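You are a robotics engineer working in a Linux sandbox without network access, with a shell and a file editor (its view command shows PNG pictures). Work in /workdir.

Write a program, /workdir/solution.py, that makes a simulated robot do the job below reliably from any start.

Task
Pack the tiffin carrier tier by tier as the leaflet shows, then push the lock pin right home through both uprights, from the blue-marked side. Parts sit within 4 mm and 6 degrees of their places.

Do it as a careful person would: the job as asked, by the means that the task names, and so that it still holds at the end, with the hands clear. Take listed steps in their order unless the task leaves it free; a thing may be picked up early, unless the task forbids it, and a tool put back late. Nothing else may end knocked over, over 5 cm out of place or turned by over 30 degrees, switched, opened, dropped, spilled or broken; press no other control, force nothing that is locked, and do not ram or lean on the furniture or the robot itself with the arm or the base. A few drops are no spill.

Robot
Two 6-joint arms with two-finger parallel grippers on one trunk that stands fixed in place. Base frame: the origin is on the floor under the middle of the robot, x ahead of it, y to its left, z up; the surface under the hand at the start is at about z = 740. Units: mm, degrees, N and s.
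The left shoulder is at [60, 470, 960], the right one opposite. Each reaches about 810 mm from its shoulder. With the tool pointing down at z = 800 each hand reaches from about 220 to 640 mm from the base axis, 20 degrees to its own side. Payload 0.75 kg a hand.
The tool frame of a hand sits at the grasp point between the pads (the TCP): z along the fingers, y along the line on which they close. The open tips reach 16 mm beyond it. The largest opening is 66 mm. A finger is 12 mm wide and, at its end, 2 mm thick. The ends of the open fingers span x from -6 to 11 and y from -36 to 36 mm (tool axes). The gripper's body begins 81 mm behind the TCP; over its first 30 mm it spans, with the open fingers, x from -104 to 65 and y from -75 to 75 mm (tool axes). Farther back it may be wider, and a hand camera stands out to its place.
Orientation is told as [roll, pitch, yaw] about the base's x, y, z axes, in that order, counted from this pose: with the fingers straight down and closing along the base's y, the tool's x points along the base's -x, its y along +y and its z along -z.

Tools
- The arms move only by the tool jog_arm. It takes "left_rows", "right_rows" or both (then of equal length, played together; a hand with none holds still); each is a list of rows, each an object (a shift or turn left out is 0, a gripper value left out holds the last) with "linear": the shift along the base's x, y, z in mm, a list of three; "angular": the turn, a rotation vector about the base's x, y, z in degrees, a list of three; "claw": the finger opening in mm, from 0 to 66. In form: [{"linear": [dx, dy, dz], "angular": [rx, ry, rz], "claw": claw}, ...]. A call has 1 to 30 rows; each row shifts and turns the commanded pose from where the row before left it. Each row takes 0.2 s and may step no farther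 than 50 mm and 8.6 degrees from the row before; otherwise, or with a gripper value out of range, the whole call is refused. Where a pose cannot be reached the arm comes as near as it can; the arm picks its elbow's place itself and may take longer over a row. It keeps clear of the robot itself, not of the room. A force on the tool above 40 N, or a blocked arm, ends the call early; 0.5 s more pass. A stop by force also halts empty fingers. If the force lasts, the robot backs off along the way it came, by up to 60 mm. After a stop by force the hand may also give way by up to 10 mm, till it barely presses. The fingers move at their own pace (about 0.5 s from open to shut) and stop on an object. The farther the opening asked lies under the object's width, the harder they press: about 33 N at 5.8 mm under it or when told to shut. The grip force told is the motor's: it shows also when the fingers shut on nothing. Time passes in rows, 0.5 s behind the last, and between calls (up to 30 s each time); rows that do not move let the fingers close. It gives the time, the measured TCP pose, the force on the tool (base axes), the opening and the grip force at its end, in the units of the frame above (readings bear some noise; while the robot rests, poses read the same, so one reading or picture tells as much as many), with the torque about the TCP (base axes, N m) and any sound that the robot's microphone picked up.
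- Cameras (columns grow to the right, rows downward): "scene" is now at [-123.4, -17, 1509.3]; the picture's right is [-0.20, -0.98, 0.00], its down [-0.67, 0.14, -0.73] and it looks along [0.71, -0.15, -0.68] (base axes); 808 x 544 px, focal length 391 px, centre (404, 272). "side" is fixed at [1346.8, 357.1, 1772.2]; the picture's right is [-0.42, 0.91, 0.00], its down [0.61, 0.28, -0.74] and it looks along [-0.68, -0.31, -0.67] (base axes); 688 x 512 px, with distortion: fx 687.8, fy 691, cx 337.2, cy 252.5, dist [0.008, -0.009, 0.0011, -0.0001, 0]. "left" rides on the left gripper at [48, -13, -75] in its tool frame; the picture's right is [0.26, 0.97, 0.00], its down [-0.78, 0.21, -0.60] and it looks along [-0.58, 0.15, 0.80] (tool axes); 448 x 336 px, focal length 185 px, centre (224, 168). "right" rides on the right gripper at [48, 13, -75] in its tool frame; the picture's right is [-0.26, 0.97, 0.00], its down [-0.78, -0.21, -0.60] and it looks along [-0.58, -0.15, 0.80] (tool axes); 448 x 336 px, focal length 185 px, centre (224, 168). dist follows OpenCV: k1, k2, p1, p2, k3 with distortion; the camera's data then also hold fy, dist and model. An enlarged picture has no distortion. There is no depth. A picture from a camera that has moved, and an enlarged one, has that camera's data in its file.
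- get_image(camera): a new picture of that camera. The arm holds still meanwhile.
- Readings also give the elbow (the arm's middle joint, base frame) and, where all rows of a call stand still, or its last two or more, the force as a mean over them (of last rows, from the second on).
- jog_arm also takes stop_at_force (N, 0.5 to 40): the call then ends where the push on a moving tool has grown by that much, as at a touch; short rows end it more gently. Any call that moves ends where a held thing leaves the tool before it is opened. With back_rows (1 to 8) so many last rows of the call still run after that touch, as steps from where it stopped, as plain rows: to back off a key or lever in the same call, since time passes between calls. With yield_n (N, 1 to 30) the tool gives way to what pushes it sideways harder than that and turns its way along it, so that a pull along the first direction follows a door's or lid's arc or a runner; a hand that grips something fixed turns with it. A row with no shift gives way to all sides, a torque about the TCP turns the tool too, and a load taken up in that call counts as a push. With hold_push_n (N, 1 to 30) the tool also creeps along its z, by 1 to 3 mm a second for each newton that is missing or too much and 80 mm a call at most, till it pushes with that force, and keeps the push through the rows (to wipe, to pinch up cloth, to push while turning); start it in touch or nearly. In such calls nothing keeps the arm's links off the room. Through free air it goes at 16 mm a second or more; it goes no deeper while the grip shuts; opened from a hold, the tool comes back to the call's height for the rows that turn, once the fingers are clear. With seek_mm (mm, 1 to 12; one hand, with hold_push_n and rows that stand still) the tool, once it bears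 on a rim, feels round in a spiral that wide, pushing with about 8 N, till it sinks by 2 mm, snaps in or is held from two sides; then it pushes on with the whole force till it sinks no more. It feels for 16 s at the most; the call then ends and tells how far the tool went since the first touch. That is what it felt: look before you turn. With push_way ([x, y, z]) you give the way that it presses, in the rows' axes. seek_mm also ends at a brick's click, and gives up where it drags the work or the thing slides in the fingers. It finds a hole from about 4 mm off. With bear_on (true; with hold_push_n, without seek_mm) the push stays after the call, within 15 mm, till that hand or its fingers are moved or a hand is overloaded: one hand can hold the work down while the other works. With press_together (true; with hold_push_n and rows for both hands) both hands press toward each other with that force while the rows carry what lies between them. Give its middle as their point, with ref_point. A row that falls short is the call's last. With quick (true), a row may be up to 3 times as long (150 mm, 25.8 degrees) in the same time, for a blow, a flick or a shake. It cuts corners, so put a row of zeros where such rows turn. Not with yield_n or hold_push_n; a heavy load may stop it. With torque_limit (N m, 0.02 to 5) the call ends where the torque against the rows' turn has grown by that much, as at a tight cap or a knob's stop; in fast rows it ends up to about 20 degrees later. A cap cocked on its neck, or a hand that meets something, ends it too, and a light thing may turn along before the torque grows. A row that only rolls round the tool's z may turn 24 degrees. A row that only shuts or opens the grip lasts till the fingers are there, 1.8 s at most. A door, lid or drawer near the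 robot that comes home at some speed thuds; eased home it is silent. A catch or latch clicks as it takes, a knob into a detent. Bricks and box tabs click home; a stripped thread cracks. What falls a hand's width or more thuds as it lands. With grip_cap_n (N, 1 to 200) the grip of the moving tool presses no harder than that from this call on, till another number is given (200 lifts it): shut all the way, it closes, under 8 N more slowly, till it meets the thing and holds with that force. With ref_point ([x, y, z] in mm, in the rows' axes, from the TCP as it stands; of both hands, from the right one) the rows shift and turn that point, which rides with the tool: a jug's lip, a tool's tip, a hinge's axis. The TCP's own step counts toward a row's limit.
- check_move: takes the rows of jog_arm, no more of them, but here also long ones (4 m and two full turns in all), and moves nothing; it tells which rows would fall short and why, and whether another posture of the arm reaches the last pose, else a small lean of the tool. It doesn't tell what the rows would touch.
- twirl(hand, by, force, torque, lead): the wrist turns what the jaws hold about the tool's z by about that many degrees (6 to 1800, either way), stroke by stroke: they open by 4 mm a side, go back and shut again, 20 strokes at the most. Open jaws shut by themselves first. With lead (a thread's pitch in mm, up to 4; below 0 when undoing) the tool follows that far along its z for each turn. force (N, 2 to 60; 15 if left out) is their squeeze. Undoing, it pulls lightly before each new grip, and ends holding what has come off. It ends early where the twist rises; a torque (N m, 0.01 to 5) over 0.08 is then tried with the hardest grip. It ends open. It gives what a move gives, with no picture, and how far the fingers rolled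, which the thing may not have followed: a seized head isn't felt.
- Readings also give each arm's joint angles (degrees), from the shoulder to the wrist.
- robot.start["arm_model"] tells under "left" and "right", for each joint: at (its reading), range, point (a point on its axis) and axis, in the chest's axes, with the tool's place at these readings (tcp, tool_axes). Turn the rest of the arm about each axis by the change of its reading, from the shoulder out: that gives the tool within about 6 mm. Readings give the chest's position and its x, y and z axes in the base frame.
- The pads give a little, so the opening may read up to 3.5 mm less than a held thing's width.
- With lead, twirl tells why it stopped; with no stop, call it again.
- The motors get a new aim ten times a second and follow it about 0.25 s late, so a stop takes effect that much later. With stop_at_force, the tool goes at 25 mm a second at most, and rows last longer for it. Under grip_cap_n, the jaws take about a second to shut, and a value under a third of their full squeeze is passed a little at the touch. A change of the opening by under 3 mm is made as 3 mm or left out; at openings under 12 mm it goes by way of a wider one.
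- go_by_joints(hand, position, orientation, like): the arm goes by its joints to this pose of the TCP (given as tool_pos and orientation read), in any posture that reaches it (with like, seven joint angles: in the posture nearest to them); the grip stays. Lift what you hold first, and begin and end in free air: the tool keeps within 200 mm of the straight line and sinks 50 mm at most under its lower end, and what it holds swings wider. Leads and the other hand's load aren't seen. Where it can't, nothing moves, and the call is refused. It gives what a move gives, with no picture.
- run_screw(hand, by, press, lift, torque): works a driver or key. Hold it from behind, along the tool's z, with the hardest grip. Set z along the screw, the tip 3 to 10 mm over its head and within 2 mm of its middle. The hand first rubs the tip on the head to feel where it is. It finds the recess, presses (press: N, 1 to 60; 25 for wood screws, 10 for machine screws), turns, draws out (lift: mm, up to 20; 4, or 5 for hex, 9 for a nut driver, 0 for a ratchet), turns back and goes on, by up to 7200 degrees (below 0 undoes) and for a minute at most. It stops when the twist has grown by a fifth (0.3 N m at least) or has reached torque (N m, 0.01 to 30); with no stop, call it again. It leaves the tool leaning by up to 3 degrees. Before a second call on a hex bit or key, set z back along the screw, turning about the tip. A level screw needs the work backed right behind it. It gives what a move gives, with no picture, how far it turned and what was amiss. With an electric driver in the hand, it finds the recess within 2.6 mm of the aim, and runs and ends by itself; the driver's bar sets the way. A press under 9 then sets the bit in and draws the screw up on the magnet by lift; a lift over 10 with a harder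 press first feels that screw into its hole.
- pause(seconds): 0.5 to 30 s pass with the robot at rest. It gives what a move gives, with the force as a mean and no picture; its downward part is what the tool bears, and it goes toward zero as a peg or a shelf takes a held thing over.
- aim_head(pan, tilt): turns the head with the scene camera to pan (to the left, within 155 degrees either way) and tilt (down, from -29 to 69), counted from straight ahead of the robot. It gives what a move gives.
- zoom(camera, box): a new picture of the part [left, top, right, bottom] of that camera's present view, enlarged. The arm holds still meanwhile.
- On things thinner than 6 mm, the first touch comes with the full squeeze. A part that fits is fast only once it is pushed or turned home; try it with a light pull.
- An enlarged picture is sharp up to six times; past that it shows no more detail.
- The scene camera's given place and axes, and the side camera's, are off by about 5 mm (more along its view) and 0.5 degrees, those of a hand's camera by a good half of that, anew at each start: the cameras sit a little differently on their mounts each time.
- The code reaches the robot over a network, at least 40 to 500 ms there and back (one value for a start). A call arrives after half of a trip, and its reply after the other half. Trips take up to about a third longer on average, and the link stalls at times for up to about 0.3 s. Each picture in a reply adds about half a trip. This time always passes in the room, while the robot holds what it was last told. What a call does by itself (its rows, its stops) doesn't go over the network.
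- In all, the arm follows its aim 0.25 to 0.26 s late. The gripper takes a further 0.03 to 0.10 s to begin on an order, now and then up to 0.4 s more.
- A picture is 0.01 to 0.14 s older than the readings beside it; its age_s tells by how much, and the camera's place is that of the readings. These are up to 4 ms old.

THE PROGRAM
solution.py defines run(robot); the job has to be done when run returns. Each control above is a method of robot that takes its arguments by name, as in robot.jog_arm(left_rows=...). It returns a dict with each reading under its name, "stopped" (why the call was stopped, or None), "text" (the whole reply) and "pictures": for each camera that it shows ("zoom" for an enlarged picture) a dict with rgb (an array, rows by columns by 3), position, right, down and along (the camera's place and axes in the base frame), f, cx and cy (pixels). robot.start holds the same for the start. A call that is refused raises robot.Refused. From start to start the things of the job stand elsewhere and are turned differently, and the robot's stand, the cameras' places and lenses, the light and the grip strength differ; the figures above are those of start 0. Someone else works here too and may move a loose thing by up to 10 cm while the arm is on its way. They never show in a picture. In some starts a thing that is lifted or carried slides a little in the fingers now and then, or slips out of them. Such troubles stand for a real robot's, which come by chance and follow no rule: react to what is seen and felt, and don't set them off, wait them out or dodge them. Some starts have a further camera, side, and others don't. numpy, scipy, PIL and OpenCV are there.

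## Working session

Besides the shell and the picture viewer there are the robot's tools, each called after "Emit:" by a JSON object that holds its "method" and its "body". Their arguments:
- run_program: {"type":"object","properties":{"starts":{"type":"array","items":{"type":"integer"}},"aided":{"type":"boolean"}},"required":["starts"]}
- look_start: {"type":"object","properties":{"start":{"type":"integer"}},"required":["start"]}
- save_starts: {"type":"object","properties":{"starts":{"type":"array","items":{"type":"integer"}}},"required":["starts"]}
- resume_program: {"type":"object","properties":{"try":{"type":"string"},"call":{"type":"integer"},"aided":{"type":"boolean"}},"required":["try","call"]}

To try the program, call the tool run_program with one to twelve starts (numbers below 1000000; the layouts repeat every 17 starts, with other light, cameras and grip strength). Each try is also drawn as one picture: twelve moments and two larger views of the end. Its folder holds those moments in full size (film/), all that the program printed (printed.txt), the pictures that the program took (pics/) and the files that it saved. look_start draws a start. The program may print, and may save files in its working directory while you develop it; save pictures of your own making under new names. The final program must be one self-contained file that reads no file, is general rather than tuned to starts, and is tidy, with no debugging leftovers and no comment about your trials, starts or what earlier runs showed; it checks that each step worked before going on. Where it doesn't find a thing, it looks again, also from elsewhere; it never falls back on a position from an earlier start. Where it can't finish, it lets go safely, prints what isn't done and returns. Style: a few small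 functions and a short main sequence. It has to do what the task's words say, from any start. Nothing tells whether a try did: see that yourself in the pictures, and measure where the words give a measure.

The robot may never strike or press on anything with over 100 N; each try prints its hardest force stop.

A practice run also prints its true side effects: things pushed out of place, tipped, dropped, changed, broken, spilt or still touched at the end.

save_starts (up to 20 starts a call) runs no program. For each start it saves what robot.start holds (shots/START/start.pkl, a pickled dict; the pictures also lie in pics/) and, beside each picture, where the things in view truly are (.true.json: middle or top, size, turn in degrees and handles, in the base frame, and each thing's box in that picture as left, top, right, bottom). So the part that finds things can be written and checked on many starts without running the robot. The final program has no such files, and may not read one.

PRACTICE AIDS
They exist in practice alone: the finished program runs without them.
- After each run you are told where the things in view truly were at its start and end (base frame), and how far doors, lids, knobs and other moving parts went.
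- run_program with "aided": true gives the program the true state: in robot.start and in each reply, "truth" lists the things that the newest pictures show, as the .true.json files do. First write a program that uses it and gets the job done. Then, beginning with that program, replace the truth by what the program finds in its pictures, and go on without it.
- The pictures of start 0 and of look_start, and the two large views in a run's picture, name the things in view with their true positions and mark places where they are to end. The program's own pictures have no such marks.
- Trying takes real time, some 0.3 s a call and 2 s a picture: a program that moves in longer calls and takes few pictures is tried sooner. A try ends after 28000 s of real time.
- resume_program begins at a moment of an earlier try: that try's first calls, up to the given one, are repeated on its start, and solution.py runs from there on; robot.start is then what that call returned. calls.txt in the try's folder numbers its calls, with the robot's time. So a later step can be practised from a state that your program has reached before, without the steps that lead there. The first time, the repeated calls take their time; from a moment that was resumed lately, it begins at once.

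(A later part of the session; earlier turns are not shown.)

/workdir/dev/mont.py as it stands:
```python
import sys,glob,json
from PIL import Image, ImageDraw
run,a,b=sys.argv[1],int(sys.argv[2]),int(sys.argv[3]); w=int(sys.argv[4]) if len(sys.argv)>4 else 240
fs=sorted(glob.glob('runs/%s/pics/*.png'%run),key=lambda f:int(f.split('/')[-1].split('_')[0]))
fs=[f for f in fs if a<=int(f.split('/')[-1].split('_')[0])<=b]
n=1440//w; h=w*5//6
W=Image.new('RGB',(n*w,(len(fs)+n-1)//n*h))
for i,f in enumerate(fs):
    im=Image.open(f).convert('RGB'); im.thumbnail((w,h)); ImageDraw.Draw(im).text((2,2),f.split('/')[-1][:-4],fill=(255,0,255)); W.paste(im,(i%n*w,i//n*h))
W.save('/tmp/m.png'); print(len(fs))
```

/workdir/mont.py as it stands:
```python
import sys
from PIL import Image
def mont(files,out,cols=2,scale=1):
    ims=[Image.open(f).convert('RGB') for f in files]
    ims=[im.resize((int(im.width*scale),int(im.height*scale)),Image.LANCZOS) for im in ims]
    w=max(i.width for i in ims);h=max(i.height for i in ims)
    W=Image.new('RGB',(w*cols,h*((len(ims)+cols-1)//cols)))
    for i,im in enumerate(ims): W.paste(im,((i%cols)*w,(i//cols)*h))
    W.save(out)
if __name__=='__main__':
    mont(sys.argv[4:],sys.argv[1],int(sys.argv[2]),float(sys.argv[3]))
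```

```bash
cd /workdir && sed -n 125,226p src/b_vision.py; cat src/c_arm.py
```

```text
def search(picture, points, tangents, start, spread):
    """Cross-entropy search, coarse to fine, for the pose at which the samples lie on edges."""
    root = np.linalg.cholesky(spread)
    some = RANDOM.permutation(len(points))[:160]
    points, tangents = points[some], tangents[some]
    moved = picture.project(apply(start @ poses(root.T), points)) - picture.project(apply(start, points))
    coarsest = int(np.clip(np.log2(np.sqrt((moved ** 2).sum((0, 2)).mean()) / 3.5), 0, 4))
    mean, cov = np.zeros(6), np.eye(6)
    for level in np.repeat(np.arange(coarsest, -1, -1), 3):
        normals = picture.across(start @ pose(*root @ mean), points, tangents)[1]
        tries = RANDOM.multivariate_normal(mean, cov, 600)
        score = picture.evidence(picture.project(apply(start @ poses(tries @ root.T), points)), normals, level)
        best = tries[np.argsort(0.005 * abs(score.max()) * (tries ** 2).sum(1) - score)[:30]]
        mean, cov = best.mean(0), 1.6 * np.cov(best.T) + 0.05 * cov
    return start @ pose(*root @ mean)


def sweep(picture, kind, camera, place, rest, blockers):
    """The likeliest poses of a part that rests so within 30 mm of a place: three level ones, then five tilted ones."""
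    shape, resting, middle = kind.shape, kind.shape.resting(rest), apply(inv(camera), place[None])[0]
    level = int(np.clip(np.log2(SWEEP_CELL * picture.focal / middle[2]), 0, 4))
    cell = 2 ** level * middle[2] / picture.focal
    reach, step = int(30 / cell) + 1, min(8, np.degrees(9 / shape.size))
    tilts = poses([(0, 0, 0, x * step, y * step, 0) for x, y in product(range(-3, 4), repeat=2) if x * x + y * y < 11])
    votes, frames = [], []
    for angle in np.arange(0, 360 if rest else kind.turn, np.degrees(9 / shape.radius)):
        start = inv(camera) @ pose(*place, rz=angle) @ resting
        points, tangents = visible(picture, shape, start, blockers + [(shape, start)])
        some = RANDOM.permutation(len(points))[:120]
        if len(some) >= 25:
            maps = picture.evidence(*picture.across(start @ tilts, points[some], tangents[some]), level, reach)
            for tilt, shifts in zip(tilts, maps):
                row, column = np.unravel_index(shifts.argmax(), shifts.shape)
                shifted = camera @ pose(cell * (column - reach), cell * (row - reach)) @ start @ tilt
                votes.append(shifts.max())
                frames.append(slid_to(shifted, camera, place[2] + resting[2, 3]))
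    ranked = [frames[i] for i in np.argsort(votes)[::-1]]
    return (distinct((frame for frame in ranked if lean(frame) < 1), 3, shape)
            + distinct((frame for frame in ranked if lean(frame) > 1), 5, shape))


def distinct(frames, count, shape):
    """So many of the first poses that put the shape in clearly different places."""
    chosen = []
    for frame in frames:
        if all(norm(apply(frame - other, shape.corners), axis=1).max() > 0.3 * shape.size for other in chosen):
            chosen.append(frame)
        if len(chosen) == count:
            break
    return chosen


def spin(picture, points, tangents, start, reach):
    """The pose turned about its own z, within reach, so that most samples lie on edges."""
    frames = start @ poses(np.arange(-reach, reach, 0.7)[:, None] * np.eye(6)[5])
    return frames[picture.evidence(*picture.across(frames, points, tangents), 1).argmax()]


def refine(picture, points, tangents, frame, start, spread):
    """Gauss-Newton steps towards the nearest edges. The worst confirmed shift or turn weighs in the score."""
    for reach in (3, 2.5, 2, 1.5, 1.5, 1.5):
        pixels, normals = picture.across(frame, points, tangents)
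        offset, weight = picture.nearest_edges(pixels, normals, reach)
        nudged = picture.project(apply(frame @ poses(0.01 * np.eye(6)), points))
        slope = ((nudged - pixels) * normals).sum(2) / 0.01
        scale = picture.focal / apply(frame, points)[:, 2]
        trust = weight * min(0.2, 30 / len(points)) / (0.5 ** 2 + (0.15 * scale) ** 2)
        score = (weight.mean() + min(np.average(weight, weights=row ** 2 + 1e-3) for row in slope)) / 2
        fit = Fit(frame, score, len(points), slope * trust @ slope.T, slope * trust @ offset)
        frame = frame @ pose(*solve(fit.weight + inv(spread), fit.pull - solve(spread, twist(start, frame))))
    return fit


def fit_floor(shape, frame):
    """The spread left in the best of fits: most where only size tells, in depth and in a rod's tilt towards the eye."""
    eye = position(inv(frame))
    depth, tilt = np.r_[0.01 * eye, 0, 0, 0], np.r_[0, 0, 0, np.cross(shape.rod_axis, eye) / norm(eye)]
    return np.diag(np.square(np.repeat((0.25, 0.15), 3))) + np.outer(depth, depth) + np.outer(tilt, tilt)


def fit_shape(picture, shape, start, spread, blockers, solid=True):
    """The best of the fits from the expected pose, from a search around it and from a sweep of the heading."""
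    def samples(frame):
        return visible(picture, shape, frame, blockers + [(shape, frame)] * solid)

    def better(fit, frame):
        shown = samples(frame)
        other = refine(picture, *shown, frame, start, spread) if len(shown[0]) >= least else fit
        return other if other.score > fit.score else fit

    expected = samples(start)
    least = max(25, 0.6 * len(expected[0]))
    best = better(Fit(start, 0, 0, np.zeros((6, 6)), np.zeros(6)), start)
    if best.count and (best.score < SURE_FIT or np.trace(spread - fit_floor(shape, start)) > 12):
        best = better(best, search(picture, *expected, start, spread))
    if best.count and spread[5, 5] > 9 and len(samples(best.pose)[0]):
        best = better(best, spin(picture, *samples(best.pose), best.pose, 3 * np.sqrt(spread[5, 5])))
    damping = inv(np.eye(6) + best.weight @ fit_floor(shape, best.pose))
    return best._replace(weight=damping @ best.weight, pull=damping @ best.pull)


class TableView:


# ----------------------------------------------------------- arms and cameras

UPPER_ARM, FOREARM, WRIST = np.array([59.55, 0, 300]), 300.0, 199.7
FRICTION, FRICTION_PER_SAG = np.array([0.33, 0.42, 0.36, 0.15, 0.15, 0.35]), np.array([0, 0.28, 0.18, 0, 0, 0])
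FLEX = np.array([1.2, 1.2, 1.2, 0.3, 0.3, 0.3])


def links(shoulder, joints):
    """The frames of the upper arm, forearm and wrist, and of the tool."""
    upper = pose(*shoulder, rz=joints[0]) @ pose(ry=joints[1])
    fore = upper @ pose(*UPPER_ARM, ry=joints[2] - 90)
    wrist = fore @ pose(FOREARM, rx=joints[3]) @ pose(ry=joints[4])
    return upper, fore, wrist, wrist @ pose(rx=joints[5]) @ pose(WRIST, ry=90)


def joints_for(shoulder, tools):
    """The joint angles for one tool pose or many; not a number where out of reach."""
    x, y, z = np.moveaxis(tools[..., :3, 3] - WRIST * tools[..., :3, 2] - shoulder, -1, 0)
    upper = norm(UPPER_ARM)
    with np.errstate(invalid='ignore'):
        bend = np.arccos((x * x + y * y + z * z - upper ** 2 - FOREARM ** 2) / (2 * upper * FOREARM))
    rise = np.arctan2(z, np.hypot(x, y)) + np.arctan2(FOREARM * np.sin(bend), upper + FOREARM * np.cos(bend))
    swing, pitch, kink = np.arctan2(y, x), bend - rise, np.arctan2(UPPER_ARM[0], UPPER_ARM[2])
    fore = Rotation.from_euler('ZY', np.nan_to_num(np.stack([swing, pitch], -1)).reshape(-1, 2)).as_matrix()
    hand = np.swapaxes(fore.reshape(tools[..., :3, :3].shape), -1, -2) @ tools[..., :3, :3]
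    return np.degrees(np.stack([swing, np.pi / 2 - kink - rise, bend + kink,
                                np.arctan2(hand[..., 1, 2], -hand[..., 2, 2]),
                                np.arccos(np.clip(hand[..., 0, 2], -1, 1)),
                                np.arctan2(hand[..., 0, 1], -hand[..., 0, 0])], -1))


def strain(joints, reserve=1.0):
    """How awkward a posture is; infinite near the joints' limits, a stretched elbow or a straight wrist."""
    low = np.array([-120, -80, 20, -110, 7, -173]) + reserve * np.array([0, 0, 14, 20, 15, 8])
    high = np.array([120, 70.5, 160, 110, 124, 173]) - reserve * np.array([0, 5.5, 10, 20, 6, 8])
    _, _, elbow, fore, _, roll = np.moveaxis(joints, -1, 0)
    cost = (np.maximum(60 - elbow, 0) / 15) ** 2 + (fore / 45) ** 2 + (roll / 160) ** 4
    return np.where(((joints > low) & (joints < high)).all(-1), cost, np.inf)


class Camera:
    """The head camera, or the one that rides on an arm."""

    def __init__(self, name, robot, belief, arm=None):
        self.name, self.robot, self.belief, self.arm = name, robot, belief, arm
        data = robot.get_image(camera=name)['pictures'][name]
        self.lens = Picture(data)
        self.mount = inv(arm.reading) @ camera_pose(data) if arm else camera_pose(data)
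        belief.reset(self, (2, 2, 3, 0.25, 0.25, 0.25) if arm else (4, 4, 7, 0.4, 0.4, 0.4))

    def pose(self):
        frame = self.mount @ pose(*self.belief[self])
        return self.arm.pose() @ frame if self.arm else frame

    def keys(self):
        return [self] + (self.arm.keys() if self.arm else [])

    def overview(self):
        return Picture(self.robot.get_image(camera=self.name)['pictures'][self.name])

    def zoom(self, low, high):
        """An enlarged picture that covers this box of pixels as far as it is in view."""
        size = self.lens.size
        low, high = np.clip(low, 0, size), np.clip(high, 0, size)
        half = size / 2 * np.clip(((high - low) / size).max(), 1 / 6, 0.99)
        middle = np.clip((low + high) / 2, half, size - half)
        box = np.r_[middle - half, middle + half].round(2).tolist()
        return Picture(self.robot.zoom(camera=self.name, box=box)['pictures']['zoom'])


class Arm:
    """An arm that is aimed past its sag and friction. Its poses are true ones, as far as they are known."""

    def __init__(self, hand, robot, belief):
        self.hand, self.robot, self.belief = hand, robot, belief
        self.side = 1 if hand == 'left' else -1
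        self.shoulder = np.array(robot.start['chest position']) + (60, 470 * self.side, 0)
        self.base, self.offsets, self.flex = self.keys()
        self.unlearn()
        self.read(robot.start)
        self.restart()
        self.camera = Camera(hand, robot, belief, self)
        self.calibrated, self.oriented, self.misses, self.origin, self.friction = False, False, [], None, FRICTION

    def keys(self):
        return [(self.hand, name) for name in ('base', 'offsets', 'flex')]

    def unlearn(self):
        """Know no more about the arm's errors than how large they may be."""
        self.belief.reset(self.base, (4, 4, 4, 0.4, 0.4, 0.4))
        self.belief.reset(self.offsets, (0.6, 0.6, 0.7, 2.2, 2.2, 2.2))
        self.belief.reset(self.flex, FLEX)

    def read(self, reply):
        tool = pose(*reply[self.hand + '_tool_pos'])
        tool[:3, :3] = Rotation.from_euler('xyz', reply[self.hand + '_orientation'], degrees=True).as_matrix()
        self.reading, self.opening = tool @ DOWN, reply[self.hand + '_grip_width']
        slack = np.linspace(0, 1.5, 4)[:, None] * (self.shoulder - position(tool)) / 700
        options = joints_for(self.shoulder, poses(np.pad(slack, ((0, 0), (0, 3)))) @ self.reading)
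        self.joints = options[np.isfinite(options).all(1).argmax()]

    def restart(self):
        """Take the robot's command to be the one that holds the arm where it is."""
        self.aim = links(self.shoulder, self.joints - self.sag(self.joints))[-1]
        self.way, self.trim = np.zeros(6), np.zeros(6)

    def sag(self, joints):
        upper, fore, wrist, tool = (frame[:3, :3] for frame in links(self.shoulder, joints))
        upper_load, fore_load, tool_load = np.cross([upper @ UPPER_ARM / 300, fore[:, 0], tool[:, 2]], (0, 0, -1))
        return np.array([0, upper[:, 1] @ (0.9 * upper_load + 0.62 * fore_load + 0.2 * tool_load),
                         fore[:, 1] @ (0.55 * fore_load + 0.2 * tool_load),
                         0.5 * fore[:, 0] @ tool_load, 0.35 * wrist[:, 1] @ tool_load, 0])

    def stand(self):
        return pose(*self.shoulder) @ pose(*self.belief[self.base])

    def pose_at(self, joints):
        return self.stand() @ links(np.zeros(3), joints + self.belief[self.offsets])[-1] @ pose(*self.belief[self.flex])

    def pose(self):
        return self.pose_at(self.joints)

    def joints_at(self, tools):
        tools = inv(self.stand()) @ tools @ inv(pose(*self.belief[self.flex]))
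        return joints_for(np.zeros(3), tools) - self.belief[self.offsets]

    def strain(self, tools, reserve=1.0):
        return strain(self.joints_at(tools), reserve)

    def within_reach(self, tool, reserve):
        """The tool pose, leaned towards the shoulder as far as need be."""
        x, y, _ = self.shoulder - position(tool)
        leans = poses(np.arange(40)[:, None] * np.array([0, 0, 0, -y, x, 0]) / np.hypot(x, y))
        leaned = pose(*position(tool)) @ leans @ pose(*-position(tool)) @ tool
        return leaned[np.isfinite(self.strain(leaned, reserve)).argmax()]

    def fingers(self):
        return hand_shape(round(self.opening), True)

    def shapes(self):
        """The gripper and the forearm, each with its pose."""
        return [(hand_shape(round(self.opening)), self.pose()), (forearm_shape(), links(self.shoulder, self.joints)[1])]

    def send(self, rows):
        for first in range(0, len(rows), 30):
            reply = self.robot.jog_arm(**{self.hand + '_rows': rows[first:first + 30]})
            self.read(reply)
            if reply['stopped'] or 'short by' in reply['text']:
                self.read(self.robot.pause(seconds=0.5))
                self.restart()
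                raise Trouble('the %s arm was stopped: %s' % (self.hand, reply['stopped'] or 'out of reach'))

    def follow(self, path, free=True):
        """Go through these postures, one to a row. In free air, learn from what is missed."""
        rows, last, start = [], self.joints, self.joints
        for joints in path:
            moved = abs(joints - last) > 0.06
            self.way, last = np.where(moved, np.sign(joints - last), self.way), np.where(moved, joints, last)
            sag = self.sag(joints)
            drag = self.way * (self.friction + FRICTION_PER_SAG * abs(sag))
            aim = links(self.shoulder, joints - sag + drag + self.trim)[-1]
            step = (twist(self.aim, aim).reshape(2, 3) @ self.aim[:3, :3].T)
            count = int(max(norm(step, axis=1) / (48, 8.3))) + 1
            rows += [{'linear': (step[0] / count).tolist(), 'angular': (step[1] / count).tolist()}] * count
            self.aim = aim
        self.send(rows + [{}, {}])
        missed, short = free * (path[-1] - self.joints), len(path) < 10
        self.trim = np.clip(self.trim + (0.4 if short else 0.6) * missed, -2, 2)
        self.friction = np.clip(self.friction + 0.1 * short * missed * self.way, 0, 1.5)
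        keep = np.exp(-norm(self.joints - start) / 60)
        self.belief.drift(self.flex, FLEX * np.sqrt(1 - keep ** 2), keep)

    def move(self, goal, step=10, free=True):
        """Take the tool straight to a pose; it leans where it could not get there otherwise.

        A short first step and a wait let joints that reverse catch up, or the tool would swerve.
        """
        fine = between(self.pose(), goal, 1.5)
        tools = [fine[0]] * 2 * (len(fine) > 2) + list(between(self.pose(), goal, step))
        path = self.joints_at(np.array([self.within_reach(tool, 0.2) for tool in tools]))
        if np.isinf(strain(path[-1], reserve=0)) or not np.isfinite(path).all():
            raise Trouble('the %s arm cannot reach that far' % self.hand)
        self.follow(path, free)

    def miss(self, goal, points=np.zeros((1, 3)), way=np.zeros(3)):
        """How far these points of the tool frame are from their goal; along the way it counts little."""
        gaps = apply(self.pose(), points) - apply(goal, points)
        return norm(gaps - 0.65 * np.outer(gaps @ way, way), axis=1).max()

    def settle(self, goal, tolerance, points=np.zeros((1, 3)), way=np.zeros(3), step=8):
        for _ in range(4):
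            if self.miss(goal, points, way) > tolerance:
                self.move(goal, step)

    def claw(self, opening):
        self.send([{'claw': float(opening)}, {}, {}])


def joint_path(start, end):
    """Postures a row apart, slowing down towards the end."""
    count = int(1.4 * (abs(end - start) / (3.5, 3, 4, 6, 6, 7)).max()) + 1
    return end + (start - end) * np.linspace(1, 0, count + 1)[1:, None] ** 1.4
```

```bash
cd /workdir && awk '$2>540' runs/053_start234/calls.txt | awk '{printf "%s %s %s;", $1,$2,$4}' | sed 's/jog_arm/J/g; s/zoom/z/g' | cut -c1-2500; echo; python3 dev/mont.py 053_start234 280 345
```

```text
237 543.3 J;238 543.7 z;239 544.6 z;240 547.7 J;241 549.2 J;242 549.6 z;243 550.5 z;244 554.2 J;245 554.7 z;246 555.7 z;247 557.7 J;248 561.2 J;249 561.6 z;250 562.7 z;251 569.1 J;252 576.4 J;253 578.5 J;254 579.9 J;255 580.3 z;256 583.4 J;257 583.8 z;258 586.9 J;259 587.3 z;260 589.3 J;261 591.9 J;262 592.2 z;263 595.5 J;264 596.8 pause;265 603.8 J;266 607.4 J;267 607.7 z;268 608.2 z;269 608.9 z;270 609.4 z;271 610.4 z;272 610.9 z;273 611.5 z;274 612.0 z;275 613.0 z;276 614.1 z;277 614.6 z;278 615.1 get_image;279 615.8 z;280 625.4 z;281 634.9 z;282 644.5 z;283 654.9 z;284 658.6 z;285 662.2 z;286 666.0 z;287 669.6 z;288 673.4 z;289 677.2 get_image;290 677.9 z;291 683.9 z;292 690.4 z;293 696.5 z;294 702.2 z;295 708.4 z;296 719.8 J;297 721.6 J;298 721.9 get_image;299 722.5 z;300 729.5 z;301 735.9 z;302 737.6 z;303 744.1 z;304 750.5 z;305 761.5 J;306 762.9 J;307 763.2 get_image;308 763.7 z;309 769.1 z;310 771.6 z;311 777.4 z;312 783.8 z;313 790.0 z;314 799.4 J;315 800.8 J;316 801.1 get_image;317 801.7 z;318 807.9 z;319 813.4 z;320 814.1 z;321 814.9 z;322 820.9 z;323 831.1 J;324 832.6 J;325 832.9 get_image;326 833.6 z;327 839.5 z;328 845.4 z;329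 851.1 z;330 852.1 z;331 857.2 z;332 869.1 J;333 872.1 J;334 878.0 J;335 879.6 J;336 879.9 get_image;337 880.5 z;338 885.8 z;339 886.5 z;340 891.9 z;341 896.7 z;342 901.8 z;343 912.1 J;344 913.5 J;345 913.9 get_image;346 914.5 z;347 919.9 z;348 925.4 z;349 930.3 z;350 935.3 z;351 940.1 z;352 947.6 J;353 949.0 J;354 949.3 get_image;355 950.0 z;356 954.8 z;357 955.6 z;358 960.8 z;359 965.8 z;360 970.7 z;361 980.7 J;362 982.3 J;363 982.6 get_image;364 983.2 z;365 988.0 z;366 993.3 z;367 994.0 z;368 998.8 z;369 1003.8 z;370 1015.7 J;371 1019.1 J;

44
```

View /tmp/m.png

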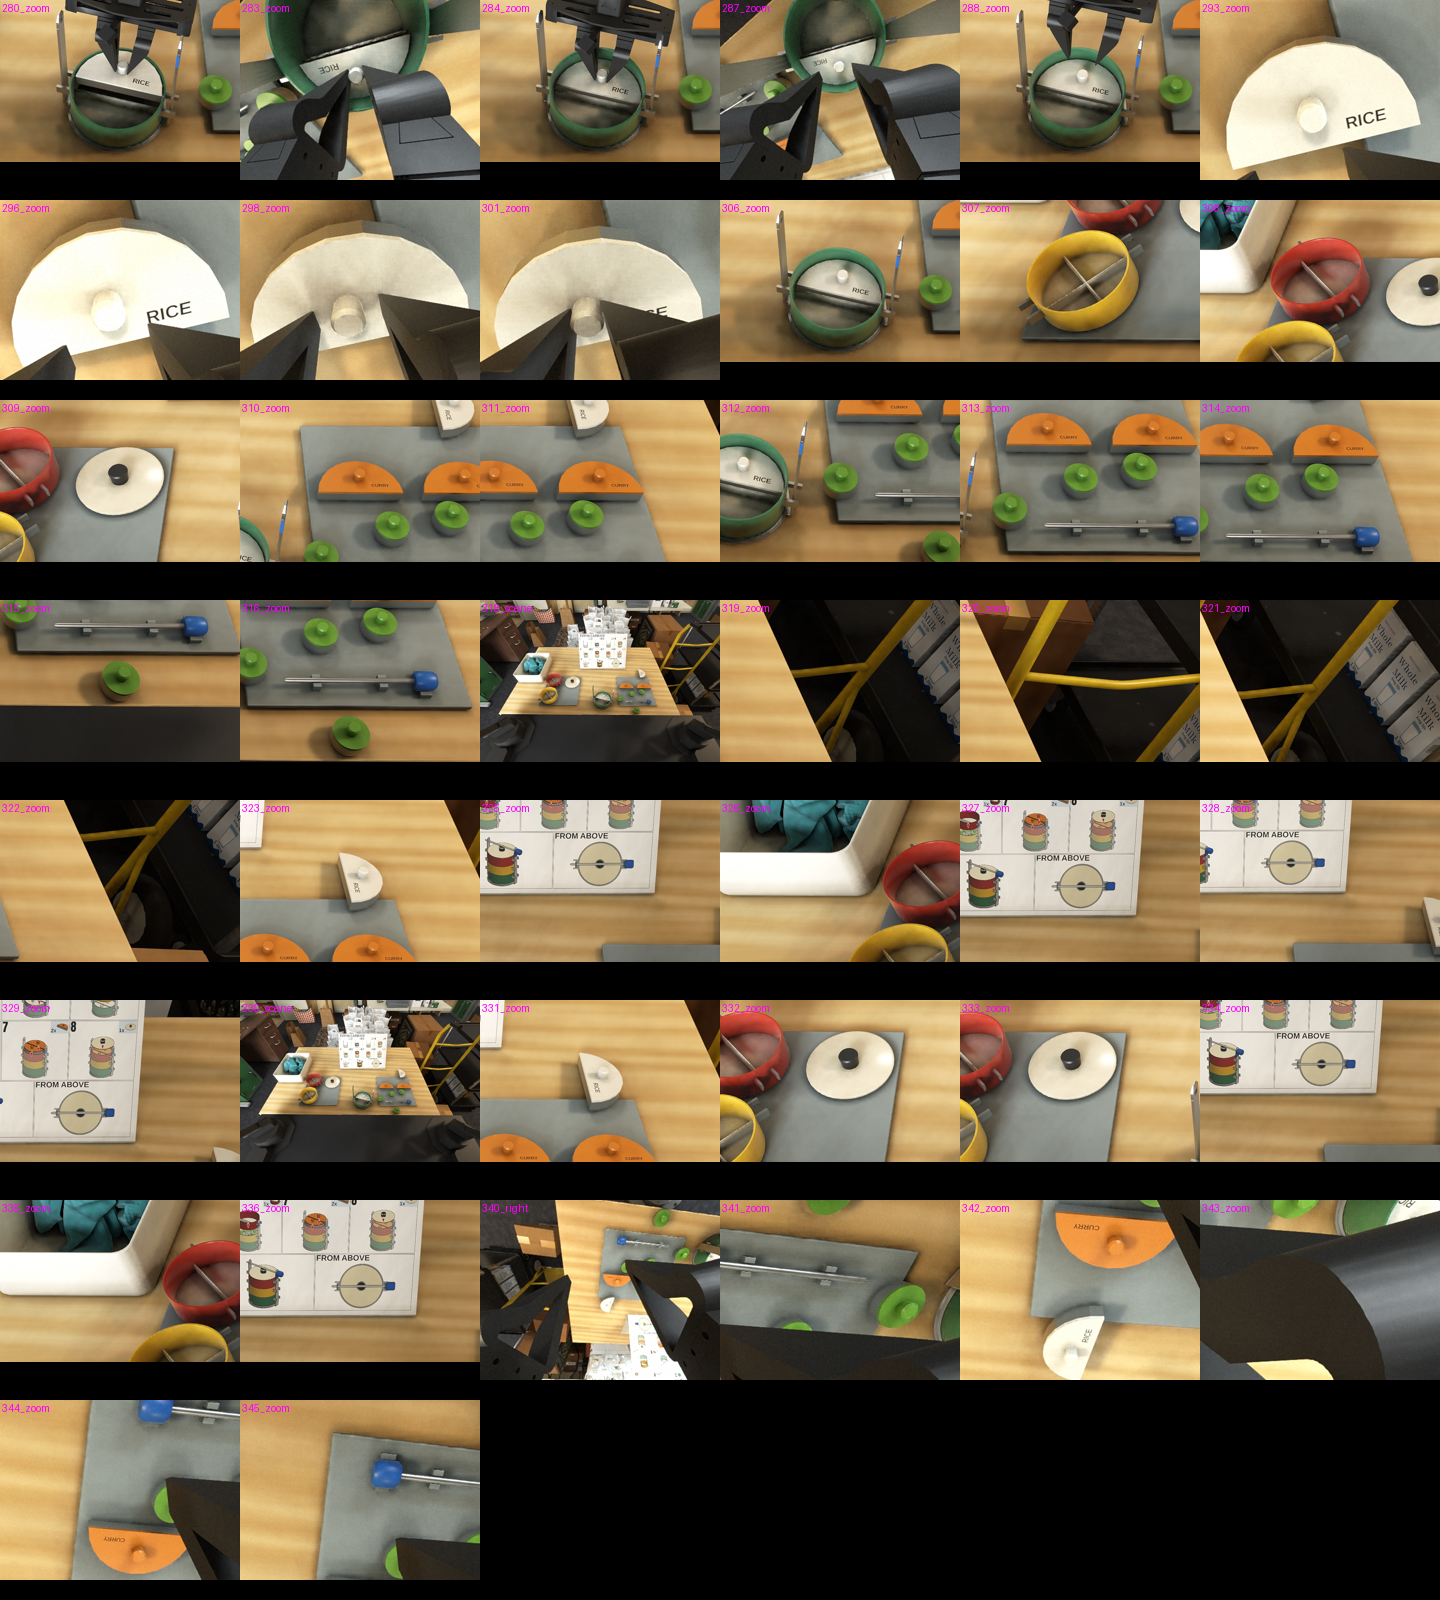

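```bash
cd /workdir && rm dev/mont.py && cat dev/findb.py && sed -n '/^class Shape/,$p' src/a_geometry.py
```

```text
import sys,re,time; sys.path.insert(0,'/workdir/dev')
from rep import *
from feat import N,MID
from multiprocessing import Pool
def cases():
    out=[];seen=set()
    for run in sorted(glob.glob('runs/01[7-9]_*')+glob.glob('runs/02*')):
        try: R=recs(run)
        except Exception: continue
        for r in R:
            m=re.match(r'find (?:scene )?([a-z ]+) \[(.*?)\]',r['tag'])
            if not m or m[1] not in KN or not r['file']: continue
            p=np.array([float(x) for x in m[2].split()]); 
            if len(p)<3: continue
            key=(run,m[1],tuple((p[:2]/25).round()))
            if key in seen: continue
            seen.add(key); r['place']=p; r['run']=run
            ts=r['truth'].get(N.get(m[1],m[1])) or []
            def knob(t): return np.array(t['centre'][:2])-(78*np.array([np.cos(np.radians(t['yaw'])),np.sin(np.radians(t['yaw']))]) if m[1]=='lock pin' else 0)
            t=min(ts,key=lambda t:norm(knob(t)-p[:2]),default=None)
            r['t']=t if t is not None and norm(knob(t)-p[:2])<45 else None
            if r['t'] and m[1]!='lock pin' and (t['tilt']>40 or t['foot_top_z'][0]>765): continue
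            del r['truth']; out.append(r)
    return out
def one(r):
    c=object.__new__(Cell); c.belief=Belief(); c.robot=None; P=pic(r)
    cam=object.__new__(Camera); cam.name='scene'; cam.belief=c.belief; cam.arm=None; cam.mount=r['cam']; cam.lens=P; cam.zoom=lambda *a:P
    c.belief.reset(cam,(4,4,7,.4,.4,.4)); c.stock=[Part(KN[r['kind']],c.belief)]; c.frame=c.stock[0]; c.arms=[]; B=blockers(r); c.blockers=lambda *a:B; c.refuted=[]
    S=[]; f0=c.fit
    def fit(*a): S.append(f0(*a)); return S[-1]
    c.fit=fit
    part=c.stock[0]; t0=time.process_time(); ok=c.find(cam,part,r['place'][None]); dt=time.process_time()-t0
    sc=max([f.score for f in S]+[0])
    if not ok: return ('miss' if r['t'] else 'none'),sc,dt,None
    if not r['t']: return 'phantom',sc,dt,None
    T=part.pose(); k=r['kind']; t=r['t']; e=norm((T@np.r_[MID.get(k,(0,0,24)),1])[:3]-t['centre']); m=180 if 'tier' in k else 360
    h=abs((heading(T)-t['yaw']+m/2)%m-m/2)*(k not in('lid','chutney pot')); l=abs(np.degrees(np.arccos(np.clip(T[2,2],-1,1)))-t['tilt'])*(k!='lock pin')
    return ('good' if e<24 and h<8 and l<8 else 'wrong'),sc,dt,np.round([e,h,l])
if __name__=='__main__':
    if not os.path.exists('/tmp/cases.pkl'): pickle.dump(cases(),open('/tmp/cases.pkl','wb'))
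    C=pickle.load(open('/tmp/cases.pkl','rb')); mode=sys.argv[1] if sys.argv[1:] else 'hard'
    def hard(r): return (r['t'] and r['kind']!='lock pin' and r['t']['tilt']>2) or (r['t'] and r['score']<.7) or (not r['t'] and r['score']>.5)
    if mode=='hard': C=[r for r in C if hard(r)]
    if mode=='rest': C=[r for r in C if not hard(r)]
    with Pool(2) as p: O=p.map(one,C,1)
    import collections
    print(len(C),collections.Counter(o[0] for o in O),'cpu %.1f'%np.mean([o[2] for o in O]),'good scores',np.percentile([o[1] for o in O if o[0]=='good'],(0,5,25,50)).round(2).tolist())
    for r,o in zip(C,O):
        if o[0] not in('good','none') or o[0]=='none' and o[1]>.53: print(r['run'][5:],r['pic'],r['kind'],r['place'],'tilt',r['t'] and r['t']['tilt'],o[0],'%.2f'%o[1],o[3])
class Shape:
    """Edge samples and painted points to look for in pictures, and convex blocks that hide things and take up room."""

    def __init__(self, rod_axis=(0, 0, 0)):
        self.samples, self.paint, self.blocks, self.rod_axis = [], np.zeros((0, 3)), [], rod_axis

    def line(self, start, end, count, radius=0):
        """A straight edge or, with a radius, the two outlines of a cylinder about it."""
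        way = np.subtract(end, start)
        for share, side in product((np.arange(count) + 0.5) / count, {radius, -radius}):
            self.samples.append(np.r_[start + share * way, way / norm(way), side])

    def ring(self, radius, z, count, bead=0):
        """A round edge or, with a bead, the outer outline of a tube of that radius along it."""
        self.samples += [(x, y, z, -y / radius, x / radius, 0, bead) for x, y, _ in circle(radius, z, count)]

    def cuboid(self, xs, ys, zs):
        self.blocks.append(list(product(xs, ys, zs)))

    def drum(self, *rims):
        self.blocks.append(np.vstack([circle(radius, z, 20) for radius, z in rims]))

    def wall(self, inner, outer, zs):
        piece = np.array(list(product((inner + 0.3, outer - 0.4), (-7, 7), zs)))
        self.blocks += [apply(pose(rz=angle), piece) for angle in range(0, 360, 12)]

    def finish(self, placed=np.eye(4)):
        samples = np.array(self.samples).reshape(-1, 7)
        self.points = apply(placed, samples[:, :3])
        self.tangents = samples[:, 3:6] @ placed[:3, :3].T
        self.radii = samples[:, 6:]
        self.blocks = [apply(placed, np.array(block, float)) for block in self.blocks]
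        faces = [np.unique(ConvexHull(block).equations.round(4), axis=0) for block in self.blocks]
        self.faces = np.vstack(faces).astype(np.float32)
        self.first_faces = np.cumsum([0] + [len(f) for f in faces[:-1]])
        self.corners = np.vstack(self.blocks)
        self.size, self.radius = norm(self.corners, axis=1).max(), norm(self.corners[:, :2], axis=1).max()
        return self

    def edges(self, eye):
        """The edge samples as they lie for an eye at that place."""
        sight = eye - self.points
        sight -= self.tangents * (sight * self.tangents).sum(1, keepdims=True)
        distance = norm(sight, axis=1, keepdims=True)
        sight, sine = sight / distance, np.clip(self.radii / distance, -1, 1)
        return self.points + self.radii * (np.cross(self.tangents, sight) * np.sqrt(1 - sine ** 2) + sight * sine)

    def resting(self, angle):
        """The pose in which the shape lies on the origin when tipped so far about x."""
        _, y, z = apply(pose(rx=angle), self.corners).T
        return pose(0, -(y.min() + y.max()) / 2, -z.min(), rx=angle)

    def heights(self, points):
        return points.astype(np.float32) @ self.faces[:, :3].T + self.faces[:, 3]

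    def distance(self, points):
        """The least distance of the points from the blocks, negative inside."""
        if not len(points):
            return np.inf
        return np.maximum.reduceat(self.heights(points), self.first_faces, 1).min()

    def hides(self, points, eye):
        near, far = self.heights(points) + 0.35, self.heights(eye) + 0.35
        with np.errstate(all='ignore'):
            crossing = near / (near - far)
        enter = np.maximum.reduceat(np.where(near > 0, np.where(far > 0, 2, crossing), 0), self.first_faces, 1)
        leave = np.minimum.reduceat(np.where((far > 0) & (near <= 0), crossing, 1), self.first_faces, 1)
        return (enter < leave).any(1)


UPRIGHT_X, UPRIGHT_TOP, HOLE_Z = 69.0, 179.0, 164.2
TIER_HEIGHT, FLOOR_Z, BOX_KNOB_Y = 48.0, 6.0, 25.8
PIN_HEAD, PIN_TIP = 13.0, 169.0
FINGER_X, FINGER_Z = 2.5, 16.4


def frame_shape():
    """The blue upright stands on the +x side."""
    shape = Shape()
    for radius, z in ((64, 3.7), (61, 8.5), (57.8, 8.5), (57, 3.7)):
        shape.ring(radius, z, 48)
    shape.drum((64, 0), (64, 3.7))
    shape.wall(57.8, 61, (3, 8.5))
    for end, side in product((1, -1), (1, -1)):
        faces = (end * (UPRIGHT_X - 1.5), end * (UPRIGHT_X + 1.5))
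        outline = ((side * 9, 0), (side * 9, 171.5), (side * 4.2, UPRIGHT_TOP), (0, UPRIGHT_TOP))
        for x in faces:
            shape.line((x, side * 9, 10), (x, side * 9, 171), 28)
            shape.line((x, *outline[1]), (x, *outline[2]), 4)
            shape.line((x, *outline[2]), (x, *outline[3]), 2)
            shape.line((x, side * 4.25, HOLE_Z - 4.25), (x, side * 4.25, HOLE_Z + 4.25), 4)
            shape.line((x, -4.25, HOLE_Z + side * 4.25), (x, 4.25, HOLE_Z + side * 4.25), 4)
        shape.blocks.append([(x, y, z) for x in faces for y, z in outline + ((-side, 0),)])
    return shape.finish()


def tier_shape(dividers):
    """The forks and the first divider lie along x."""
    shape = Shape()
    for radius, z, count in ((60, TIER_HEIGHT, 72), (57.9, TIER_HEIGHT, 72), (60, 4.8, 48), (57, FLOOR_Z, 48)):
        shape.ring(radius, z, count)
    shape.line((0, 0, 5), (0, 0, TIER_HEIGHT), 8, radius=60)
    shape.drum((55, 0), (58, FLOOR_Z))
    shape.wall(57.9, 60, (4.8, TIER_HEIGHT))
    shape.paint = np.vstack([circle(60.1, 40, 18), circle(57.8, 40, 18)])
    for angle in dividers:
        for side in (0.8, -0.8):
            shape.line(*apply(pose(rz=angle), np.array([(-56, side, 20), (56, side, 20)])), 20)
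        shape.blocks.append(apply(pose(rz=angle), np.array(list(product((-57, 57), (-0.8, 0.8), (0, 20))))))
    for end, side in product((1, -1), (1, -1)):
        for y in (side * 10.2, side * 13.8):
            shape.line((end * 60, y, 38), (end * 76, y, 38), 5)
            shape.line((end * 60, y, 26), (end * 76, y, 26), 3)
            shape.line((end * 76, y, 26), (end * 76, y, 38), 3)
        shape.cuboid((end * 59, end * 76), (side * 10.2, side * 13.8), (26, 38))
    return shape.finish()


def with_knob(shape, foot, bulge, top):
    """Add a knob with these three rims, each a radius and a height."""
    for rim in (foot, bulge, top):
        shape.ring(*rim, int(bulge[0] * 2))
    shape.line((0, 0, foot[1]), (0, 0, bulge[1]), 5, radius=(foot[0] + bulge[0]) / 2)
    shape.drum(foot, bulge, top)
    return shape.finish()


def box_shape():
    """The knob stands on the z axis and the round side faces +y."""
    shape = Shape()
    angle = np.radians(np.linspace(3, 177, 13))
    outline = np.c_[55 * np.cos(angle), 55 * np.sin(angle) - BOX_KNOB_Y]
    foot = outline * (0.963, 0.925) + (0, 0.2)
    for corners, z, share in ((outline, 21, 4), (outline, 17.8, 2), (outline, 3.5, 1), (foot, 0, 2)):
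        for i in range(len(corners)):
            shape.line((*corners[i - 1], z), (*corners[i], z), share if i else 8 * share)
    for corner in outline[[0, -1]]:
        shape.line((*corner, 4), (*corner, 18), 3)
    layers = (outline, 21), (outline, 3.5), (foot, 0)
    shape.blocks.append([(*corner, z) for corners, z in layers for corner in corners])
    shape.paint = np.vstack([circle(13, 21, 16), circle(19, 21, 16), circle(3, 34, 4)])
    return with_knob(shape, (6.45, 21), (7.4, 31.7), (6, 34))


def pot_shape():
    shape = Shape()
    for radius, z, count in ((20.9, 20.9, 48), (21, 17.9, 32), (20.8, 3.3, 12), (19, 0, 28)):
        shape.ring(radius, z, count)
    shape.line((0, 0, 4), (0, 0, 18), 6, radius=20.9)
    shape.drum((19, 0), (20.8, 3.3), (21, 20.9))
    return with_knob(shape, (6.45, 20.9), (7.45, 31.8), (6, 34))


def lid_shape():
    shape = Shape()
    shape.ring(60, 6, 96, bead=0.8)
    shape.drum((54, 0), (60.6, 5.3), (60.3, 6.6))
    return with_knob(shape, (11.7, 7), (13.2, 23), (11.9, 26))


def pin_shape():
    """The middle of the head is the origin and the tip lies on the +x side."""
    shape = Shape(rod_axis=(1, 0, 0))
    shape.line((0, 0, PIN_HEAD), (0, 0, PIN_TIP - 6), 40, radius=2.9)
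    shape.line((0, 0, 3 - PIN_HEAD), (0, 0, PIN_HEAD - 3), 10, radius=12)
    for radius, z, count in ((9, -PIN_HEAD, 24), (9, PIN_HEAD, 24), (1, PIN_TIP, 8)):
        shape.ring(radius, z, count)
    shape.drum((9, -PIN_HEAD), (12, 3 - PIN_HEAD), (12, PIN_HEAD - 3), (9, PIN_HEAD))
    shape.drum((2.9, PIN_HEAD), (2.9, PIN_TIP - 6), (1, PIN_TIP))
    return shape.finish(pose(ry=90))


@lru_cache(maxsize=None)
def hand_shape(opening, fingers_only=False):
    """The gripper in its tool frame; the edge samples outline the fingertips for its own camera."""
    shape = Shape()
    for side in (1, -1):
        front, back = (np.array([x, side * opening / 2, FINGER_Z]) for x in (5.25, -5.25))
        shape.line(front, front + (5.3, side * 15.1, -30), 16)
        shape.line(back, back + (-10.5, side * 2.8, -30), 16)
        shape.line(front, back, 5)
        sections = ((5.5, FINGER_Z, (0, 2)), (28.5, -48, (4, 27)), (28.5, -58, (5, 27)), (20, -74, (5, 27)))
        shape.blocks.append([(end * x, side * (opening / 2 + y), z)
                             for x, z, ys in sections for y in ys for end in (1, -1)])
    if not fingers_only:
        shape.cuboid((-24, 24), (-75, 75), (-101, -73))
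        shape.cuboid((20, 63), (-24, 24), (-98, -72))
        shape.cuboid((-113, -25), (-23, 23), (-140, -88))
        shape.cuboid((-40, 34), (-40, 40), (-235, -96))
    return shape.finish(pose(x=FINGER_X))


@lru_cache(maxsize=None)
def forearm_shape():
    shape = Shape()
    shape.cuboid((-40, 340), (-48, 48), (-48, 48))
    return shape.finish()


# ---------------------------------------------------------------------- parts

# A grip is a tool pose in the part's frame, the width that the fingers close on, and how awkward it is.
Grip = namedtuple('Grip', 'tool width cost')


def grip_at(point, roll, tilt, depth):
    """The tool pose that has the point between its pads, so far up from the fingertips."""
    return pose(*point, rz=roll) @ pose(ry=tilt) @ DOWN @ pose(-FINGER_X, 0, depth - FINGER_Z)


def knob_grips(z, width):
    """Upright or tilted; for the longest reach, with the very tips."""
    ways = [(z, tilt, 7.3 - abs(tilt) / 18, 0) for tilt in (0, 12, -12, 24, -24, 35, -35, 42, -42, 47, -47, -51)]
    return [Grip(grip_at((0, 0, height), roll, tilt, depth), width, cost + (tilt / 20) ** 2)
            for roll, (height, tilt, depth, cost) in product(range(0, 360, 15), ways + [(z + 2, -52, 2.5, 12)])]


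def wall_grips():
    return [Grip(pose(rz=side + aside) @ grip_at((59, 0, 36), roll, tilt, 11), 2, (tilt / 10) ** 2 + (aside / 30) ** 2)
            for side, aside, roll, tilt in product((90, -90), range(-40, 41, 10), (90, -90), (0, 10, -10, 20, -20))]


def upright_grips():
    """On the faces of an upright or, less firmly, on its edges."""
    ways = (90, 3, 0), (-90, 3, 0), (0, 18, 30), (180, 18, 30)
    return [Grip(grip_at((x, 0, 156), roll, tilt, 8 + abs(tilt) / 5), width, cost + (tilt / 20) ** 2)
            for x, (roll, width, cost), tilt in product((UPRIGHT_X, -UPRIGHT_X), ways, range(-45, 46, 15))]


def pin_grips():
    return [Grip(grip_at((-3, 0, 0), roll, tilt, 3.3 - abs(tilt) / 15), 24, (tilt / 15) ** 2 + (roll > 0))
            for roll, tilt in product((0, 180), range(-30, 31, 10))]


def fallen_pot_grips():
    return [Grip(grip_at((0, 0, 11), roll + askew, tilt, 7), 42, abs(askew) / 15)
            for roll, askew, tilt in product((90, -90), (0, 15, -15), range(-165, 181, 15))]


def fallen_box_grips():
    """Across lid and bottom from the round side or the straight one, and across both sides from below."""
    spots = [(pose(0, -BOX_KNOB_Y, 10.5, rz=angle) @ pose(y=46, rx=-90), 21) for angle in (0, 25, -25)]
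    spots += [(pose(x, 11 - BOX_KNOB_Y, 10.5, rx=90), 21) for x in (20, -20)] + [(pose(0, 3, 6, rx=180), 50)]
    return [Grip(spot @ pose(rx=askew) @ grip_at((0, 0, 0), roll, tilt, 7), width, (tilt / 20) ** 2 + abs(askew) / 5)
            for (spot, width), askew, roll, tilt in product(spots, (0, 12, -12), (0, 180), (0, 20, -20))]


# Colours are logarithms relative to the table's: brightness, red over green, blue over green.
# The blob is the radius and the height of the coloured patch. A part looks the same again after the turn.
# Freedom tells which of its three shifts and three turns matter. Falls are the angles that it may lie at after a drop.
Kind = namedtuple('Kind', 'name count shape colour blob turn freedom grips falls fallen_grips', defaults=[(), []])
PALE, STEEL = (0.3, -0.15, 0.3), (0.25, -0.17, 0.35)
TABLE_TINT = (0.22, -0.4)
ANY, ROUND, FLAT = np.ones(6), np.array([1, 1, 1, 1, 1, 0.01]), np.array([1, 1, 0.01, 0.01, 0.01, 1])
FRAME = Kind('frame', 1, frame_shape(), STEEL, (58, 4), 180, ANY, upright_grips())
GREEN = Kind('green tier', 1, tier_shape([0]), (-0.38, -0.68, 0.04), (62, 36), 180, ANY, wall_grips())
YELLOW = GREEN._replace(name='yellow tier', shape=tier_shape([0, 90]), colour=(-0.25, 0.02, -0.65))
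RED = GREEN._replace(name='red tier', colour=(-0.75, 0.73, 0.18))
LID = Kind('lid', 1, lid_shape(), PALE, (58, 14), 1, ROUND, knob_grips(17, 26))
RICE = Kind('rice box', 2, box_shape(), PALE, (30, 26), 360, ANY, knob_grips(29, 15),
            (90, -90, 145, -150), fallen_box_grips())
CURRY = RICE._replace(name='curry box', colour=(-0.31, 0.29, -0.49))
POT = Kind('chutney pot', 4, pot_shape(), (-0.46, -0.48, -0.42), (21, 26), 1, ROUND, knob_grips(29, 15),
           (90, 140, 180), fallen_pot_grips())
PIN = Kind('lock pin', 1, pin_shape(), (-0.48, -0.66, 0.84), (13, 21), 360, np.roll(ROUND, -2), pin_grips())
TIERS = (GREEN, YELLOW, RED)
KINDS = (FRAME, GREEN, YELLOW, RED, LID, CURRY, RICE, POT, PIN)


def colour_slack(kind):
    return np.array({PALE: (0.25, 0.09, 0.12), STEEL: (0.35, 0.11, 0.11)}.get(kind.colour, (0.6, 0.2, 0.25)))
```

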